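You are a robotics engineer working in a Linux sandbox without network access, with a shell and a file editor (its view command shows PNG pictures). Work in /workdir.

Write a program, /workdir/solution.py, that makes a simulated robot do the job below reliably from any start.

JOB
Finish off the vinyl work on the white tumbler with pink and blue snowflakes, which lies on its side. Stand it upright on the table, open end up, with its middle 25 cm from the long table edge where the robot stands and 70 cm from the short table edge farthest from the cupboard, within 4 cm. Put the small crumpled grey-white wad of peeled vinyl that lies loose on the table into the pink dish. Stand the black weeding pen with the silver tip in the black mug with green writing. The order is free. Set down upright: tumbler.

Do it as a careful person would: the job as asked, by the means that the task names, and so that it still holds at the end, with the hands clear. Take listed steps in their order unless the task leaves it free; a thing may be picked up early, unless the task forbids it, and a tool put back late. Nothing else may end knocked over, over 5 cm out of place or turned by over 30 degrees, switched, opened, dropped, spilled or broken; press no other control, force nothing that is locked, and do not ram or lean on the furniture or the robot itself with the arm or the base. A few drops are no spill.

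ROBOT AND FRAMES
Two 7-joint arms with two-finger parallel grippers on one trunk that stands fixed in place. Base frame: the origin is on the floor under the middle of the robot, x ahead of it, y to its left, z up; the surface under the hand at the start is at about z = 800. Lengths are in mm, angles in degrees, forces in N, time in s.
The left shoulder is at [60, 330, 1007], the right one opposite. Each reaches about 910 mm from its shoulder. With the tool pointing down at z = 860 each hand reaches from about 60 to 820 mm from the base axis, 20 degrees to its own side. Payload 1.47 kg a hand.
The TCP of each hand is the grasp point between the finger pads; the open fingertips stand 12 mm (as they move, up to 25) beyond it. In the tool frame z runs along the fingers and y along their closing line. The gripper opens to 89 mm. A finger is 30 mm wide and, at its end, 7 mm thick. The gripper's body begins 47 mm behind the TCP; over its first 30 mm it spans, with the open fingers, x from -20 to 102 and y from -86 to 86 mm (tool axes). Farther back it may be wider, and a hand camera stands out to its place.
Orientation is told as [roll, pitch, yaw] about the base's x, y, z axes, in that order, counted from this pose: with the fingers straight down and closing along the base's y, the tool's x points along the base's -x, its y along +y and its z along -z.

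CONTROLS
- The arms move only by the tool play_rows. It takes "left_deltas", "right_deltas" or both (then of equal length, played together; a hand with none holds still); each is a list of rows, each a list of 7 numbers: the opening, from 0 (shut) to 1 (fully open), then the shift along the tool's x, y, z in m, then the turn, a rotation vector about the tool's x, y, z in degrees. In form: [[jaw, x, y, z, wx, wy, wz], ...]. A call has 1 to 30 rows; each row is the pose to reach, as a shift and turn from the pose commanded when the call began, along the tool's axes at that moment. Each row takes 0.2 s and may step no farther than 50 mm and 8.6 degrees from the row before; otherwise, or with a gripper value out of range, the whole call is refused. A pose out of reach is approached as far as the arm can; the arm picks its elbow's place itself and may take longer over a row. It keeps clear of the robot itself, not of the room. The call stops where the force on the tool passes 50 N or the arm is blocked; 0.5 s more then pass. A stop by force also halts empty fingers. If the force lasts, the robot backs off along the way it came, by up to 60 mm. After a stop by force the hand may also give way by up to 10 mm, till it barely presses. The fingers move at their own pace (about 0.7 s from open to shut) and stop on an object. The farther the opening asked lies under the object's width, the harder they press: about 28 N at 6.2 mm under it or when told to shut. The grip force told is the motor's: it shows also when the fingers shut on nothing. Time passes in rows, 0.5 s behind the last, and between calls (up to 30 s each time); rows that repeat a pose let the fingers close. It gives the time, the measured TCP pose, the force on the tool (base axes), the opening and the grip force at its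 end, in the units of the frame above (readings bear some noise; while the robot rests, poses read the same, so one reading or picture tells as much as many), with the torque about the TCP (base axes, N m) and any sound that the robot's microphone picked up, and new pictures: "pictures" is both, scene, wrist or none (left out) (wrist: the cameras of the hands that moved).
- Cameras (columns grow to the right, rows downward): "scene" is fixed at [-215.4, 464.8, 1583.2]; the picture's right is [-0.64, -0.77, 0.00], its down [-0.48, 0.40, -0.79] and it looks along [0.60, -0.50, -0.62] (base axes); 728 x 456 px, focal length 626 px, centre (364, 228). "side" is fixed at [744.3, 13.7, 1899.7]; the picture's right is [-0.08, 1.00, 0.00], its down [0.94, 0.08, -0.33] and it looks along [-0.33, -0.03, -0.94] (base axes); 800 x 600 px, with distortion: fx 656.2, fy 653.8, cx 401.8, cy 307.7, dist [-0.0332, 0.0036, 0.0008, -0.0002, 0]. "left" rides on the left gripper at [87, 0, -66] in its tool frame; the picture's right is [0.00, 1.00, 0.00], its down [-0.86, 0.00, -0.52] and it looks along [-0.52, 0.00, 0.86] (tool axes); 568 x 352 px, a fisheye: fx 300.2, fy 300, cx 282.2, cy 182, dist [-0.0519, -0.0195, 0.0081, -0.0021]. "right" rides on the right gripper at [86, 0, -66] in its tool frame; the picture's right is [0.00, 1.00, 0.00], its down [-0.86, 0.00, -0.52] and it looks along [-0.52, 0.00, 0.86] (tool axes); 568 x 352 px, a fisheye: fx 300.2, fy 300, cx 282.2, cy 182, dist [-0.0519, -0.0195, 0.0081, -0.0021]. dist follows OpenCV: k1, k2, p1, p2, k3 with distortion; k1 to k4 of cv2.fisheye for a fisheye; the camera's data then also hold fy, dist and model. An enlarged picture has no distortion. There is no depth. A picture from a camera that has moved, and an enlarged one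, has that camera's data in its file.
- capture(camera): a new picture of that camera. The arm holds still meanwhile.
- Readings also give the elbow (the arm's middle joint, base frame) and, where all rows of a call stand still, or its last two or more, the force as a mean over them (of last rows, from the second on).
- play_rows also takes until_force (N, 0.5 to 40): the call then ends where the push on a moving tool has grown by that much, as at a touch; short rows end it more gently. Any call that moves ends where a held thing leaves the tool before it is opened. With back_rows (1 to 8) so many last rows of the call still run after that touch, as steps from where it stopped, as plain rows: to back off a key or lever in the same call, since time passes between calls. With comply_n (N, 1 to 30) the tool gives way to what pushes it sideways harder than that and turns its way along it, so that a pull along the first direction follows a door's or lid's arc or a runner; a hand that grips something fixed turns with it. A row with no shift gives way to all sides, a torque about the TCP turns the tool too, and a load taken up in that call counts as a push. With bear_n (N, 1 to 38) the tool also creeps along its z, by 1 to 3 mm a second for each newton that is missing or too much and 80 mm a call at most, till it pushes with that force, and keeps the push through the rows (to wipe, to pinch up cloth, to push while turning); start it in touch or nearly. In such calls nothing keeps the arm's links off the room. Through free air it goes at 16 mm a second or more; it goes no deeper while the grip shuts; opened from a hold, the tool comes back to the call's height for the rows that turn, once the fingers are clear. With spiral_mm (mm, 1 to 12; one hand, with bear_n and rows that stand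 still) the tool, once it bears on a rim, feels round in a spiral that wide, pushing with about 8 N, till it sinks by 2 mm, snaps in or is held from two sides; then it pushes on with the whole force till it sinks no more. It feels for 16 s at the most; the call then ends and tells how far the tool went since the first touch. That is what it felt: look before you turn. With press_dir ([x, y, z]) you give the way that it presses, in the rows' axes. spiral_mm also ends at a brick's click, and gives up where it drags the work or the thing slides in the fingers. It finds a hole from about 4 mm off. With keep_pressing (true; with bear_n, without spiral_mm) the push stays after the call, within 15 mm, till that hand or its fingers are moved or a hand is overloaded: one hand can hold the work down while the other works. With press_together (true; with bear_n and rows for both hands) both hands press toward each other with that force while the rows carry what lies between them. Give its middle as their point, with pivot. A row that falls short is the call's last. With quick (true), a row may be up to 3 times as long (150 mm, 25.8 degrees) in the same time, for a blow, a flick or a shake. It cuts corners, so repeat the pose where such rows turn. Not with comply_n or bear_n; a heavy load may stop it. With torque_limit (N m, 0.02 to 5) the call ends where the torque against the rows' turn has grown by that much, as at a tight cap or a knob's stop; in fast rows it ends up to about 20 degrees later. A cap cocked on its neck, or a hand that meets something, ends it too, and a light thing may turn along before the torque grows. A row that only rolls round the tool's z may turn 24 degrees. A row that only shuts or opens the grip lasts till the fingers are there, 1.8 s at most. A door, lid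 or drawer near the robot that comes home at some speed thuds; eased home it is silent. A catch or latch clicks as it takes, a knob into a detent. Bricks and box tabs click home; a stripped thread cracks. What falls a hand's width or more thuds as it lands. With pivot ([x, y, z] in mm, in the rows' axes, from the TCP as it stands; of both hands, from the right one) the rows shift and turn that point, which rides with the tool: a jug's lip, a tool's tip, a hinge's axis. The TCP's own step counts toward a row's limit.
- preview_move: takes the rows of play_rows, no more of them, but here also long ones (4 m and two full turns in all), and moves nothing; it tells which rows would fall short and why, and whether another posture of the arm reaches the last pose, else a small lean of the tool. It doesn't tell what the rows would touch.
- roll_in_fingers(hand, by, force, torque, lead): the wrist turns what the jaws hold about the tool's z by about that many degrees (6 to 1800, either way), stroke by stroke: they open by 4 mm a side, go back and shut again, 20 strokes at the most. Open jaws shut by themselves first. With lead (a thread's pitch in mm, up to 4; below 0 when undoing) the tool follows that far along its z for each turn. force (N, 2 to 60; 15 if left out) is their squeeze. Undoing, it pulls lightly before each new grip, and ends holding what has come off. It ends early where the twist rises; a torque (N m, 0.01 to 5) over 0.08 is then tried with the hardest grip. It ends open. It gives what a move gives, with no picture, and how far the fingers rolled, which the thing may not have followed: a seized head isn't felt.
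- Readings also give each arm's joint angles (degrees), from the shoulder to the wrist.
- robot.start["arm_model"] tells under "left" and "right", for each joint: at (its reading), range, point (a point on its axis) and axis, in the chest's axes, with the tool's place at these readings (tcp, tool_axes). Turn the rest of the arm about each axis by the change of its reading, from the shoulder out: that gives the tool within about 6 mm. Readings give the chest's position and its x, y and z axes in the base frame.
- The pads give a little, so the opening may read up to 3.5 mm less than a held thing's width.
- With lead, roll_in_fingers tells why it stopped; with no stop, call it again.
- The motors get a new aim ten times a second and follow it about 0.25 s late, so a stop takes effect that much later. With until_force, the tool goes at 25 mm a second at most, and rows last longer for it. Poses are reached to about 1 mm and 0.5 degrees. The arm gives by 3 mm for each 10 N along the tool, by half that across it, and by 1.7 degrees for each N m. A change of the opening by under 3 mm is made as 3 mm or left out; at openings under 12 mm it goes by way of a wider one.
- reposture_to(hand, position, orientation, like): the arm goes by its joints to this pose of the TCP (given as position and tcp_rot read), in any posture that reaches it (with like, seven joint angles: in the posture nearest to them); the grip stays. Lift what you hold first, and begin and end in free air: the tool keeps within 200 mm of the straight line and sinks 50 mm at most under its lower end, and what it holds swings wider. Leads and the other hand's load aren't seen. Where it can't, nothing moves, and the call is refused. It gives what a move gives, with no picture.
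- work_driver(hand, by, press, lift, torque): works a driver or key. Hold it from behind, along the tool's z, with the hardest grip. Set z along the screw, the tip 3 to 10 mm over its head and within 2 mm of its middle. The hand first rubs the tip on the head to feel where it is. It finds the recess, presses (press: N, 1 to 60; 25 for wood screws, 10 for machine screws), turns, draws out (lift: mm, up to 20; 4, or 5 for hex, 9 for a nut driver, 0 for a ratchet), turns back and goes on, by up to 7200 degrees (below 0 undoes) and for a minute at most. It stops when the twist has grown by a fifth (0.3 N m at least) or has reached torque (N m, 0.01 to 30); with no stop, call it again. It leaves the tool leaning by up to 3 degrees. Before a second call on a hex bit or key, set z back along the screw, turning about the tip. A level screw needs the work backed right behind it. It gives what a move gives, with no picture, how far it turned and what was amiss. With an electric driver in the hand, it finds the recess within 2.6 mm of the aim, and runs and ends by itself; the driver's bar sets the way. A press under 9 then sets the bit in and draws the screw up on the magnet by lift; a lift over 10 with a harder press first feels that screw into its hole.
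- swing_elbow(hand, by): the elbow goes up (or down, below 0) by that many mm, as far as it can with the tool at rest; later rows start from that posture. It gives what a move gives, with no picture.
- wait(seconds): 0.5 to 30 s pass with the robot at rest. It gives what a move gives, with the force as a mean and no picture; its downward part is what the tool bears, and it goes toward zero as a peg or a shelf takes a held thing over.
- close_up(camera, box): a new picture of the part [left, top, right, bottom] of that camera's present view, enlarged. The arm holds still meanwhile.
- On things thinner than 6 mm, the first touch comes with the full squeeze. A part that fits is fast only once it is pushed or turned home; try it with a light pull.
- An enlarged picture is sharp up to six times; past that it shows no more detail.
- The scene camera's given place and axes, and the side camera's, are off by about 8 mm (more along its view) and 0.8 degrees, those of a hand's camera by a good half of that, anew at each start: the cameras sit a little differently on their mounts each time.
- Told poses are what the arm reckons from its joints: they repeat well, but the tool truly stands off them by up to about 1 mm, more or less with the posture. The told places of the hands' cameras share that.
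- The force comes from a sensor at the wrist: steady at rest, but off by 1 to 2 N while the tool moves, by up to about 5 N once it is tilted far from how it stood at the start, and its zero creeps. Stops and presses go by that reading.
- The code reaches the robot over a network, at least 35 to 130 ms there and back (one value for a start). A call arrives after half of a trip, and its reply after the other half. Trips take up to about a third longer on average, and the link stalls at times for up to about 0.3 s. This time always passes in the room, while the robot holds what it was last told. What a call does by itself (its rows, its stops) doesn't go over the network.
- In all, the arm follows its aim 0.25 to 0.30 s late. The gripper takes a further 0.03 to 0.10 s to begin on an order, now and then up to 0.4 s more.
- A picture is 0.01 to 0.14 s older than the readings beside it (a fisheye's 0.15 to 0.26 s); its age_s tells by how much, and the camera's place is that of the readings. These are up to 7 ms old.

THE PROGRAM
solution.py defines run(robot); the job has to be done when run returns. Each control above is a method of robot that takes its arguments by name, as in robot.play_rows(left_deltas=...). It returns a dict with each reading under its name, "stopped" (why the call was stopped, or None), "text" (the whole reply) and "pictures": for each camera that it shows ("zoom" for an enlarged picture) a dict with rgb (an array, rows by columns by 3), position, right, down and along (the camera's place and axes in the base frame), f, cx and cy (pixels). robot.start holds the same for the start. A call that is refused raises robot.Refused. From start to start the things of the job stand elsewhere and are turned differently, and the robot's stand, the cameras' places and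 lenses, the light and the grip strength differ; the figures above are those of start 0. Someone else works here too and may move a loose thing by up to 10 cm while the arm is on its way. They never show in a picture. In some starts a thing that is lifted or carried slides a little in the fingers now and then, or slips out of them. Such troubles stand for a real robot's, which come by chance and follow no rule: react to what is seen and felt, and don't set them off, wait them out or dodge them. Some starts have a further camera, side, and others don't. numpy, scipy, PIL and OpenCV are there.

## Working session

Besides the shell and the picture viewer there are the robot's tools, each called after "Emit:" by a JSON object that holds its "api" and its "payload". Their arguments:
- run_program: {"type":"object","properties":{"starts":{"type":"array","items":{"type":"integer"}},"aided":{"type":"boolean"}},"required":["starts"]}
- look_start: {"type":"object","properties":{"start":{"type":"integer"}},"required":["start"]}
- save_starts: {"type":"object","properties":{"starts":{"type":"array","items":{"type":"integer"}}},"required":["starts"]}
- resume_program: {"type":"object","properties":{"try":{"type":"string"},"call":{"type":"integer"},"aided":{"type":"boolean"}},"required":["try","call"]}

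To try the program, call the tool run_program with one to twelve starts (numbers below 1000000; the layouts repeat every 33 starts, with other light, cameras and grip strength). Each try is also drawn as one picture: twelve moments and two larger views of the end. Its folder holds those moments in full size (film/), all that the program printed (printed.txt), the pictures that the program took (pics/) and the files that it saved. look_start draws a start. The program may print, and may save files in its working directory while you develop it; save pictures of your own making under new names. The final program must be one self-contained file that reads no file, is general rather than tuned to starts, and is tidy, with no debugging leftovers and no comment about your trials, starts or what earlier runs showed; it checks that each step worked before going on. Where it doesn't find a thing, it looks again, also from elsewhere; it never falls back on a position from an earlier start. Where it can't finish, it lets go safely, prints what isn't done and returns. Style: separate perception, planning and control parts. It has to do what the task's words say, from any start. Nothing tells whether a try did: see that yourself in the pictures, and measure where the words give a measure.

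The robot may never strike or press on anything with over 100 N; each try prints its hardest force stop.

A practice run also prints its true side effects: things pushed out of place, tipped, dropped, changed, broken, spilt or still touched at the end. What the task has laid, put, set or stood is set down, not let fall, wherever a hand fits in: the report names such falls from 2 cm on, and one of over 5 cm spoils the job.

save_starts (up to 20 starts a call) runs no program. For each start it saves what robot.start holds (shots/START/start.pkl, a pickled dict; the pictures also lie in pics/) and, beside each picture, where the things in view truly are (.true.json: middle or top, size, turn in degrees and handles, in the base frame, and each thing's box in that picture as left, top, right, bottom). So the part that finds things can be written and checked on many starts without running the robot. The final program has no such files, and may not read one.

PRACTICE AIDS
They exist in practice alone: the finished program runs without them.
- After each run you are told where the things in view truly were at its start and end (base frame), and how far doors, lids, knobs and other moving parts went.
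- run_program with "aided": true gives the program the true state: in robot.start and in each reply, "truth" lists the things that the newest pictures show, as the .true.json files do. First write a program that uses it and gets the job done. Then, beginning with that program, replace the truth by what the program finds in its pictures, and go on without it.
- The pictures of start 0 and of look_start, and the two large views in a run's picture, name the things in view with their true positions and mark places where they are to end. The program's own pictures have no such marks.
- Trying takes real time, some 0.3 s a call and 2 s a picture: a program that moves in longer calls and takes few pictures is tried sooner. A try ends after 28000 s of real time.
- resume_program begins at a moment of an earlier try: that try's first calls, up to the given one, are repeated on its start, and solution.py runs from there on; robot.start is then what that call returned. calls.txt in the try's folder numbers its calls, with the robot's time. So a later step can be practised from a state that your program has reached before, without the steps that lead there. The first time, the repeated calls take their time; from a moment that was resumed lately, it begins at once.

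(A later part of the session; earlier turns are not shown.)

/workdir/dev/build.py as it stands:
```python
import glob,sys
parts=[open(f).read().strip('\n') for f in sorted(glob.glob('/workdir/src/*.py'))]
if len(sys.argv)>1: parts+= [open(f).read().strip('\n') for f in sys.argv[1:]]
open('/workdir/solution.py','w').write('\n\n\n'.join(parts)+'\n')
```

```bash
cd /workdir; cp final_v4.py solution.py; for s in 411 419; do echo == $s; awk 'NR>75 && NR<200 {printf "%s:%s:%.1f ", $1, substr($4,1,2), $2-p} {p=$2} END{print ""}' runs/056_start$s/calls.txt | fold -w 220; done; grep -n -B12 -A3 SETBACK runs/059_start411/trace.txt | cut -c1-200 | head -40;  grep -n -B14 -A8 'no way to' runs/059_start419/trace.txt | cut -c1-220
```

```text
== 411
76:pr:0.2 77:pl:1.9 78:re:3.1 79:pr:0.1 80:pl:2.1 81:pl:1.2 82:ca:0.1 83:pl:0.8 84:pl:3.1 85:pl:3.9 86:pl:0.9 87:pl:1.0 88:pl:0.8 89:pl:1.4 90:pl:1.0 91:pl:1.7 92:pl:1.0 93:pl:1.6 94:pl:1.7 95:pr:0.4 96:pl:5.2 97:pl:1.7 
98:pl:1.6 99:ca:0.1 100:cl:0.1 101:pr:0.5 102:pl:2.2 103:ca:0.1 104:cl:0.1 105:pr:0.3 106:pl:2.0 107:re:3.0 108:pr:0.1 109:pl:1.8 110:ca:0.1 111:cl:0.2 112:pr:5.4 113:pl:2.8 114:re:3.3 115:pr:0.1 116:pl:1.8 117:pr:0.2 11
8:pl:2.0 119:re:2.4 120:pr:0.1 121:pl:2.4 122:pl:1.2 123:ca:0.1 124:pl:0.8 125:pl:3.1 126:pl:4.0 127:pl:0.9 128:pl:1.0 129:pl:0.8 130:pl:1.4 131:pl:1.0 132:pl:1.5 133:pl:1.4 134:pl:1.3 135:pr:0.6 136:pl:3.6 137:ca:0.1 13
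8:pl:1.6 139:pl:3.5 140:pl:1.7 141:pl:1.2 142:pl:1.3 143:pl:1.8 144:pr:0.2 145:pl:2.4 146:pl:1.9 147:ca:0.1 148:cl:0.3 149:pr:0.3 150:pl:1.4 151:ca:0.1 152:cl:0.1 153:pr:0.2 154:pl:1.6 155:ca:0.1 156:cl:0.1 157:pr:5.4 15
8:pl:1.8 159:pl:1.2 160:ca:0.2 161:pl:0.8 162:pl:3.0 163:pl:3.6 164:pl:0.8 165:pl:1.0 166:pl:0.8 167:pl:1.4 168:pl:1.0 169:pl:1.4 170:pl:1.5 171:pl:1.2 172:ca:0.1 173:pr:0.6 174:pl:1.5 175:pl:2.4 176:pr:0.2 177:pl:1.7 17
8:pl:1.8 179:ca:0.1 180:cl:0.1 181:pr:0.2 182:pl:1.3 183:ca:0.1 184:cl:0.1 185:pr:0.2 186:pl:1.5 187:ca:0.1 188:cl:0.1 189:pr:4.0 190:pl:1.6 191:re:3.3 192:pr:0.0 193:pl:1.9 194:pr:0.2 195:pl:1.8 196:re:3.5 197:pr:0.1 19
8:pl:2.0 199:pl:1.3 
== 419
76:pr:3.2 77:pl:3.2 78:re:2.6 79:pr:0.1 80:pl:2.5 81:pr:0.2 82:pl:1.8 83:re:3.2 84:pr:0.0 85:pl:1.8 86:pl:1.2 87:ca:0.1 88:pl:0.9 89:pl:3.0 90:pl:3.8 91:pl:0.8 92:pl:1.0 93:pl:1.3 94:pl:1.4 95:pl:1.3 96:pl:1.4 97:pl:1.4 
98:pl:1.1 99:pr:1.0 100:pl:4.6 101:ca:0.0 102:pl:1.6 103:pl:3.6 104:pl:1.4 105:pl:1.1 106:pl:1.4 107:pl:1.8 108:pr:0.3 109:pl:3.5 110:pl:1.6 111:ca:0.1 112:cl:0.0 113:pr:0.2 114:pl:3.0 115:ca:0.0 116:cl:0.1 117:pr:0.3 11
8:pl:1.4 119:re:2.7 120:pr:0.1 121:pl:1.4 122:ca:0.0 123:cl:0.1 124:pr:3.0 125:pl:1.4 126:re:2.9 127:pr:0.1 128:pl:1.7 129:pr:0.2 130:pl:1.8 131:re:2.6 132:pr:0.0 133:pl:1.8 134:pl:1.2 135:ca:0.0 136:pl:0.8 137:pl:3.0 13
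8:pl:4.0 139:pl:0.8 140:pl:1.0 141:pl:1.3 142:pl:1.3 143:pl:0.9 144:pl:1.3 145:pl:1.2 146:pl:1.4 147:pl:1.6 148:pl:1.7 149:pr:0.2 150:pl:2.5 151:pl:1.6 152:ca:0.1 153:cl:0.0 154:pr:0.4 155:pl:1.6 156:ca:0.1 157:cl:0.1 15
8:pr:2.5 159:pl:1.4 160:re:2.4 161:pr:0.0 162:pl:1.5 163:ca:0.1 164:cl:0.0 165:pr:2.6 166:pl:1.4 167:re:3.8 168:pr:0.0 169:pl:1.9 170:pl:1.2 171:ca:0.1 172:pl:0.8 173:pl:3.0 174:pl:3.9 175:pl:0.8 176:pl:1.0 177:pl:1.3 17
8:pl:1.3 179:pl:1.4 180:pl:1.1 181:pl:1.4 182:pl:1.6 183:pr:0.2 184:pl:2.1 185:pl:1.6 186:ca:0.0 187:cl:0.1 188:pr:0.2 189:pl:1.6 190:re:2.5 191:pr:0.0 192:pl:1.4 193:ca:0.1 194:cl:0.0 195:pr:2.7 196:pl:4.7 197:pr:0.2 19
8:pl:1.8 199:re:2.5 
132-  # 130 186.2 play r 24 [343.3, -91.5, 826.5] F [0.1, -0.1, 0.5] w 25.8 0.4 stopped in row 13 (right hand): the force on the tool changed by as much as was asked; the
133-lower_to_touch right P[343.  -91.7 827.8] x-1 z179 t6 -> -1.26  4.4s
134-  # 131 187.0 play r 1 [343.1, -91.6, 828.4] F [-0.1, -0.2, -0.2] w 25.5 0.1 
135-  # 132 188.0 play r 1 [343.1, -91.6, 828.3] F [0.0, -0.1, -0.2] w 18.6 0.1 
136-  # 133 189.4 play r 1 [343.1, -91.7, 828.3] F [0.1, -0.1, 0.0] w 16.0 0.0 
137-  # 134 190.8 play r 1 [343.1, -91.7, 828.3] F [-0.1, -0.1, 0.0] w 12.2 0.0 
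138-  # 135 192.2 play r 1 [343.1, -91.7, 828.3] F [-0.1, -0.3, -0.1] w 7.6 0.0 
139-  # 136 193.5 play r 1 [343.1, -91.7, 828.3] F [0.1, -0.2, 0.0] w 4.6 0.0 
140-  # 137 194.8 play r 3 [343.1, -91.7, 828.3] F [0.0, -0.1, -0.2] w 7.2 0.1 
141-  # 138 196.2 play r 3 [343.1, -91.7, 828.3] F [-0.1, 0.1, -0.2] w 0.0 20.9 
142-  # 139 197.8 play r 3 [343.1, -91.7, 828.3] F [0.0, 0.0, -0.1] w 25.8 0.2 
143-  # 140 199.4 play r 5 [349.5, -92.2, 892.2] F [0.1, 0.0, -0.2] w 25.8 0.0 
144:SETBACK Setback('the fingers did not close on the pen')
145-===== pen
146-  # 142 201.3 play r 5 [393.5, -171.1, 1052.6] F [0.2, 0.1, 0.1] w 25.8 0.1 
147-  # 143 203.3 play r 3 [393.7, -170.5, 1052.7] F [0.1, -0.1, 0.0] w 88.9 0.2 
--
227-  # 208 295.2 play l 1 [692.4, 58.9, 840.9] F [-0.4, -0.2, 0.4] w 77.9 0.0 
228-  # 209 296.1 play l 1 [692.4, 59.0, 841.2] F [-0.6, -0.1, 0.4] w 74.1 0.4 
229-  # 210 296.9 play l 1 [692.4, 59.0, 841.2] F [-0.3, 0.1, 0.5] w 73.7 18.9 
230-  # 211 298.2 play l 3 [692.4, 59.0, 841.2] F [-0.3, 0.0, 0.3] w 77.1 0.0 
231-  # 212 299.6 play l 3 [692.4, 59.0, 841.3] F [-0.1, -0.2, 0.3] w 73.7 28.0 
232-VIEW 45 left take bler[687,62,837]-112/90 wad[489,-126,810]-152/0 dish[488,-134,815]-85/0 pen[340,-235,876]-167/172 mug[334,-223,844]30/0 wad[490,-149,811]-85/0
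233-  # 214 300.9 play l 3 [692.6, 59.1, 870.6] F [-0.4, -0.6, -3.0] w 73.7 27.7 
234-     IN tumbler [-6.3 -0.6  4.6] tilt 90 z 829.0
235-  # 216 303.3 play l 20 [637.3, 93.8, 907.5] F [-0.1, 0.3, 0.1] w 0.0 22.1 stopped in row 6 (left hand): the held thing left the tool; the commanded pose is now the 
236-     IN tumbler [17.3 25.1 79.2] tilt 90 z 799.0
237-  # 217 305.7 play l 9 [637.7, 93.8, 1037.2] F [0.2, 0.0, 0.4] w 0.0 22.6 
238-     IN tumbler [-30.4  47.7 197.7] tilt 90 z 799.0
239:SETBACK Setback('the tumbler slipped out of the fingers')
240-  # 219 308.6 play l 7 [440.2, 211.5, 1153.6] F [0.1, -0.1, 0.2] w 0.0 22.9 
241-     IN tumbler [ 69.   59.2 410.3] tilt 90 z 799.0
242-  # 220 311.3 play l 3 [440.3, 211.4, 1153.6] F [0.0, -0.2, 0.1] w 88.9 0.1 
307-slide_by_print -> P[-29.1  -0.8   3.7] x1 z162 t152  
308-tumbler_in_hand -> Rod[-39.    0.    5.4] b-0 z0.37  
309-  # 273 365.7 play l 22 [632.6, 162.2, 878.3] F [0.0, -0.3, -2.5] w 73.3 26.7 
310-     IN tumbler [-37.3   0.2  19.2] tilt 91 z 817.0
311-  # 274 367.7 play l 7 [652.0, 151.8, 858.1] F [-1.2, 0.1, 0.4] w 73.3 27.0 
312-     IN tumbler [-36.8   0.2  24.3] tilt 90 z 799.0
313-  # 275 369.0 play l 21 [652.7, 151.7, 857.7] F [-0.4, -0.1, -2.2] w 73.3 26.6 stopped in row 4 (left hand): the force on the tool changed by as much as was asked; the c
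314-     IN tumbler [-36.7  -0.1  23.7] tilt 90 z 800.0
315-lower_to_touch left P[653.  151.8 843.1] x-21 z155 t5 -> 14.6  10.3s
316-  # 276 370.4 play l 3 [652.3, 152.4, 857.6] F [-0.2, -0.3, -0.3] w 76.8 0.1 
317-  # 277 371.6 play l 3 [652.3, 152.4, 857.6] F [-0.1, -0.1, -0.1] w 80.7 0.0 
318-  # 278 372.9 play l 3 [652.3, 152.4, 857.6] F [-0.2, 0.1, -0.2] w 88.9 0.1 
319-  # 279 374.1 play l 3 [652.3, 152.4, 857.6] F [-0.3, -0.1, 0.0] w 88.9 0.1 
320-  # 280 375.7 play l 5 [658.9, 149.6, 927.5] F [-0.4, -0.1, -0.6] w 88.9 0.0 
321:SETBACK Setback('there is no way to the place of the tumbler')
322-  # 282 378.6 play l 10 [391.0, 302.9, 1154.3] F [0.5, 1.1, 1.2] w 88.9 0.1 
323-VIEW 60 left check/tumbler/is_in_place bler[617,165,837]-111/90 wad[492,-119,807]-57/156 dish[504,-113,815]23/0 pen[269,-195,875]-111/169 mug[259,-162,844]143/0
324-VIEW 61 left check/tumbler/is_in_place/zoom
325-find_standing_tumbler -> None  
326-is_in_place tumbler -> False  3.5s
327-===== tumbler
328-  # 286 381.1 play l 7 [577.7, 178.0, 1067.3] F [0.4, 1.5, 1.8] w 88.9 0.1 
329-VIEW 62 left prepare/tumbler/examine bler[617,165,837]-111/90 wad[492,-119,807]-57/156 dish[504,-113,815]23/0 pen[269,-195,875]-111/169 mug[259,-162,844]143/0 wad[518,-107,811]23/0
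```

```bash
cd /workdir; cat > solution.py <<'E'
def run(robot):
    s=robot.start
    print(s.get('stopped')); print({k:v for k,v in s.items() if any(w in k for w in('position','force','width','torque','rot')) and 'chest' not in k})
E
sed -n 84,95p runs/056_start411/calls.txt
```

```text
84 127.1 s play_rows
85 131.0 s play_rows
86 131.9 s play_rows
87 132.9 s play_rows
88 133.7 s play_rows
89 135.1 s play_rows
90 136.1 s play_rows
91 137.8 s play_rows
92 138.8 s play_rows
93 140.4 s play_rows
94 142.1 s play_rows
95 142.5 s preview_move
```

Emit:
{"api": "resume_program", "payload": {"try": "056_start411", "call": 92, "aided": true}}

```text
start 411: the program ran to its end; ended at 139 s after 0 calls; force stops 1, the hardest at 50 N; side effects: vinyl wad is still touched; picture: runs/060_start411/film.png
truly, at the start (base frame, mm): snowflake tumbler middle [688.0, 63.0, 837.0], turned -112.0 degrees; craft table top [680.0, 50.0, 800.0], turned -90.0 degrees; vinyl wad middle [534.0, 43.0, 806.0], turned -169.0 degrees; scrap dish middle [488.0, -134.0, 815.0], turned -85.0 degrees; weeding pen middle [298.0, -91.0, 807.0], turned -90.0 degrees; steel mug middle [332.0, -220.0, 844.0], turned 31.0 degrees; vinyl overhang middle [592.0, 101.0, 836.0], its own corners [[587.0, 102.0, 800.0], [588.0, 102.0, 800.0], [596.0, 99.0, 800.0], [596.0, 99.0, 800.0]], 39% lying open; vinyl wad middle [490.0, -149.0, 811.0], turned -85.0 degrees; long vinyl strip middle [653.0, 49.0, 812.0], its own corners [[694.0, 20.0, 826.0], [600.0, 85.0, 802.0], [604.0, 89.0, 801.0], [695.0, 21.0, 821.0]], 100% lying open; resin ball middle [552.0, 379.0, 823.0], turned -90.0 degrees
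truly, at the end (base frame, mm): snowflake tumbler middle [688.0, 63.0, 837.0], turned -112.0 degrees; craft table top [680.0, 50.0, 800.0], turned -90.0 degrees; vinyl wad middle [532.0, 43.0, 807.0], turned -168.0 degrees; scrap dish middle [488.0, -134.0, 815.0], turned -85.0 degrees; weeding pen middle [298.0, -91.0, 807.0], turned -90.0 degrees; steel mug middle [332.0, -220.0, 844.0], turned 31.0 degrees; vinyl overhang middle [592.0, 101.0, 836.0], its own corners [[587.0, 102.0, 800.0], [588.0, 102.0, 800.0], [596.0, 99.0, 800.0], [596.0, 99.0, 800.0]], 39% lying open; long vinyl strip middle [653.0, 49.0, 812.0], its own corners [[694.0, 20.0, 826.0], [600.0, 85.0, 802.0], [604.0, 89.0, 801.0], [695.0, 21.0, 821.0]], 100% lying open; vinyl wad middle [490.0, -149.0, 811.0], turned -85.0 degrees; resin ball middle [552.0, 379.0, 823.0], turned -90.0 degrees; resin ball middle [670.0, 373.0, 826.0], turned -90.0 degrees; eye bolt middle [600.0, 384.0, 808.0], turned 100.0 degrees; tool tray middle [659.0, 404.0, 804.0], turned -77.0 degrees; key ring bag middle [723.0, 386.0, 811.0]; vinyl sheet middle [893.0, -116.0, 800.0], its own corners [[713.0, -104.0, 800.0], [846.0, -290.0, 800.0], [1073.0, -127.0, 800.0], [939.0, 59.0, 800.0]], 100% lying open; vinyl squeegee middle [540.0, -501.0, 805.0], turned -82.0 degrees
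truly, parts that move: heat gun switch turns from -12 (shut) to 12 (open) degrees: -12 at the start, -12 to -12 on the way, -12 at the end; kitchen scale tare button slides from 0 (shut) to 2 (open) mm: -0 at the start, -0 to -0 on the way, -0 at the end
stopped in row 2 (left hand): the force on the tool passed its limit at 50 N (the readings are from after the stop); the commanded pose is now the measured one
{'left_position': [534.2, 43.8, 829.6], 'left_tcp_rot': [-0.1, -0.1, -105.4], 'left_ft_force': [-0.4, -0.1, 2.7], 'left_mean force': [-1.81, 0.95, 4.92], 'left_torque': [-0.01, -0.01, 0.0], 'left_grip_width': 13.7, 'left_finger_force': 28.1, 'right_position': [340.5, -600.9, 1140.9], 'right_tcp_rot': [-0.1, 14.8, 144.9], 'right_ft_force': [0.0, -0.1, 0.0], 'right_mean force': [0.06, 0.05, 0.0], 'right_torque': [0.01, 0.01, 0.01], 'right_grip_width': 88.9, 'right_finger_force': 0.1}
```

Emit:
{"api": "resume_program", "payload": {"try": "056_start419", "call": 143, "aided": true}}

```text
start 419: the program ran to its end; ended at 199 s after 0 calls; force stops 0; side effects: none; picture: runs/061_start419/film.png
truly, at the start (base frame, mm): snowflake tumbler middle [638.0, 163.0, 837.0], turned -111.0 degrees; craft table top [630.0, 150.0, 800.0], turned -90.0 degrees; vinyl wad middle [498.0, 139.0, 806.0], turned -122.0 degrees; scrap dish middle [504.0, -113.0, 815.0], turned 23.0 degrees; weeding pen middle [248.0, 9.0, 807.0], turned -90.0 degrees; steel mug middle [259.0, -162.0, 844.0], turned 143.0 degrees; vinyl overhang middle [542.0, 201.0, 836.0], its own corners [[537.0, 202.0, 800.0], [537.0, 202.0, 800.0], [546.0, 199.0, 800.0], [546.0, 199.0, 800.0]], 39% lying open; weeding pen button middle [315.0, 10.0, 806.0], slid to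 -0.0 (shut 0.0, open 5.0); vinyl wad middle [518.0, -107.0, 811.0], turned 23.0 degrees; resin ball middle [502.0, 479.0, 823.0], turned -90.0 degrees; tumbler cradle middle [545.0, -270.0, 821.0], turned -90.0 degrees; eye bolt middle [550.0, 484.0, 808.0], turned 100.0 degrees; resin ball middle [620.0, 473.0, 826.0], turned -90.0 degrees
truly, at the end (base frame, mm): snowflake tumbler middle [638.0, 163.0, 837.0], turned -111.0 degrees; craft table top [630.0, 150.0, 800.0], turned -90.0 degrees; vinyl wad middle [494.0, -120.0, 810.0], turned -100.0 degrees; scrap dish middle [504.0, -113.0, 815.0], turned 23.0 degrees; weeding pen middle [250.0, 112.0, 805.0], turned 77.0 degrees; steel mug middle [259.0, -162.0, 844.0], turned 143.0 degrees; weeding pen button middle [316.0, 95.0, 806.0], slid to -0.0 (shut 0.0, open 5.0); vinyl wad middle [518.0, -107.0, 811.0], turned 23.0 degrees; vinyl overhang middle [542.0, 201.0, 836.0], its own corners [[537.0, 202.0, 800.0], [537.0, 202.0, 800.0], [546.0, 199.0, 800.0], [546.0, 199.0, 800.0]], 39% lying open; epoxy cup middle [485.0, 650.0, 831.0], turned -90.0 degrees; tumbler cradle middle [545.0, -270.0, 821.0], turned -90.0 degrees; resin ball middle [502.0, 479.0, 823.0], turned -90.0 degrees; eye bolt middle [550.0, 484.0, 808.0], turned 100.0 degrees; epoxy brush middle [465.0, 840.0, 804.0], turned -87.0 degrees; heat gun switch middle [639.0, 735.0, 857.0], turned to -12.0 degrees (shut -12.0, open 12.0); resin ball middle [620.0, 473.0, 826.0], turned -90.0 degrees
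truly, parts that move: weeding pen button slides from 0 (shut) to 5 (open) mm: -0 at the start, -0 to -0 on the way, -0 at the end; heat gun switch turns from -12 (shut) to 12 (open) degrees: -12 at the start, -12 to -12 on the way, -12 at the end; kitchen scale tare button slides from 0 (shut) to 2 (open) mm: -0 at the start, -0 to -0 on the way, -0 at the end
None
{'left_position': [340.3, 600.1, 1140.4], 'left_tcp_rot': [-0.1, 15.1, -145.1], 'left_ft_force': [0.3, -0.1, 0.1], 'left_mean force': [0.29, -0.05, 0.14], 'left_torque': [0.02, 0.06, 0.01], 'left_grip_width': 88.9, 'left_finger_force': 0.1, 'right_position': [291.7, 8.2, 827.1], 'right_tcp_rot': [0.0, -6.1, -179.6], 'right_ft_force': [-0.1, -0.1, -0.3], 'right_mean force': [-0.12, -0.12, -0.11], 'right_torque': [0.02, -0.01, 0.0], 'right_grip_width': 7.4, 'right_finger_force': 0.0}
```

```bash
cd /workdir; grep -l 'passed its limit' runs/*/trace.txt | wc -l; ls runs/*/trace.txt | wc -l; for f in $(grep -l 'passed its limit' runs/04[0-9]*/trace.txt runs/05*/trace.txt); do echo $f; grep -B4 -A1 'passed its limit' $f | cut -c1-130; done | tail -60
```

```text
8
138
runs/046_start74/trace.txt
  # 99 142.5 play r 1 [248.7, 269.1, 826.0] F [0.5, 0.1, 0.2] w 37.7 0.0 
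  # 100 143.5 play r 1 [248.9, 268.9, 826.5] F [-0.1, 0.3, 0.3] w 22.8 0.0 
  # 101 144.8 play r 1 [248.9, 268.9, 826.5] F [0.0, 0.5, 0.1] w 19.7 0.1 
  # 102 146.2 play r 1 [248.9, 268.9, 826.5] F [0.0, 0.5, 0.3] w 15.6 0.0 
  # 103 147.3 play r 1 [248.9, 269.3, 828.8] F [0.1, -0.6, 2.6] w 13.7 27.7 stopped in row 1 (right hand): the force on the tool p
  # 104 148.7 play r 3 [249.4, 268.5, 827.9] F [0.3, 0.1, 0.4] w 38.4 0.0 
runs/048_start213/trace.txt
  # 122 177.6 play l 1 [535.5, 39.7, 825.7] F [-0.5, -0.1, -0.2] w 38.0 0.2 
  # 123 178.6 play l 1 [535.7, 39.6, 826.2] F [-0.5, -0.3, -0.1] w 22.8 0.2 
  # 124 179.4 play l 1 [535.7, 39.6, 826.1] F [-0.5, -0.1, -0.1] w 20.1 0.0 
  # 125 180.8 play l 1 [535.6, 39.6, 826.1] F [-0.6, -0.2, -0.1] w 15.8 0.0 
  # 126 181.9 play l 1 [536.1, 39.6, 828.2] F [-1.1, 1.0, 2.6] w 13.5 27.6 stopped in row 1 (left hand): the force on the tool pas
  # 127 183.6 play l 3 [536.0, 39.5, 827.4] F [-0.4, -0.3, 0.0] w 38.3 0.1 
--
lower_to_touch left P[534.7  37.3 826.9] x-105 z0 t0 -> -2.48  5.0s
  # 155 223.1 play l 1 [535.6, 37.0, 826.7] F [-0.7, -0.2, 0.1] w 37.6 0.0 
  # 156 224.2 play l 1 [535.1, 37.2, 826.2] F [-0.5, -0.5, 0.0] w 22.8 0.1 
  # 157 225.7 play l 1 [535.1, 37.3, 826.2] F [-0.5, -0.5, 0.0] w 19.5 0.1 
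  # 158 226.8 play l 1 [535.7, 37.1, 828.3] F [-0.6, -0.4, -0.1] w 18.8 0.0 stopped in row 1 (left hand): the force on the tool pa
  # 159 228.7 play l 3 [536.0, 37.1, 828.5] F [-0.6, -0.2, 0.0] w 38.3 0.0 
runs/049_start215/trace.txt
  # 142 201.5 play r 1 [228.3, 117.2, 825.4] F [0.5, -0.3, 0.0] w 37.4 0.0 
  # 143 202.4 play r 1 [228.0, 117.5, 826.3] F [0.3, 0.0, 0.3] w 22.7 0.0 
  # 144 203.8 play r 1 [227.9, 117.5, 826.2] F [0.4, -0.1, -0.1] w 19.4 0.1 
  # 145 204.6 play r 1 [227.9, 117.5, 826.2] F [0.1, -0.1, 0.0] w 16.9 2.2 
  # 146 205.5 play r 1 [228.0, 117.3, 827.5] F [0.2, 0.2, 0.8] w 15.5 19.7 stopped in row 1 (right hand): the force on the tool pa
  # 147 206.9 play r 3 [228.4, 117.9, 826.9] F [0.5, -0.2, -0.1] w 38.5 0.1 
runs/049_start229/trace.txt
  # 199 269.4 play r 1 [340.8, 46.0, 827.1] F [0.0, 0.5, -0.3] w 22.3 0.1 
  # 200 270.1 play r 1 [340.9, 45.8, 826.0] F [-0.3, 0.4, -0.2] w 19.4 0.1 
  # 201 271.0 play r 1 [340.7, 46.2, 827.2] F [-0.3, 0.3, -0.2] w 15.5 0.0 
  # 202 272.3 play r 1 [340.7, 46.7, 828.1] F [-0.4, 0.7, 2.7] w 13.7 2.3 
  # 203 273.6 play r 1 [343.0, 48.6, 834.4] F [1.7, 1.0, 4.8] w 6.1 9.6 stopped in row 1 (right hand): the force on the tool passe
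  # 204 276.0 play r 3 [343.2, 48.9, 835.6] F [-0.2, 0.4, -0.3] w 28.1 0.2 
```

```bash
cd /workdir; python3 dev/build.py; python3 dev/lint.py; cp solution.py final_v5.py; cmp solution.py wip_v5.py; grep -n -i -E 'truth|pickle|open\(|trial|start [0-9]|debug|TODO' solution.py; ls runs | sed 's/.*start//' | sort -n | uniq | tail -15 | tr '\n' ' '
```

```text
attrs never read set()
long [] trailing [] blank3 0
1068:def foot_is_open(view, tumbler):
1985:    def ease_open(self, side, opening):
2213:                is_open = foot_is_open(close, tumbler)
2473:        self.hands.ease_open(self.side, put.opening)
2519:        self.hands.ease_open(self.side, self.grasp.opening)
355 357 360 408 410 411 412 417 419 420 423 425 426 427 431 
```

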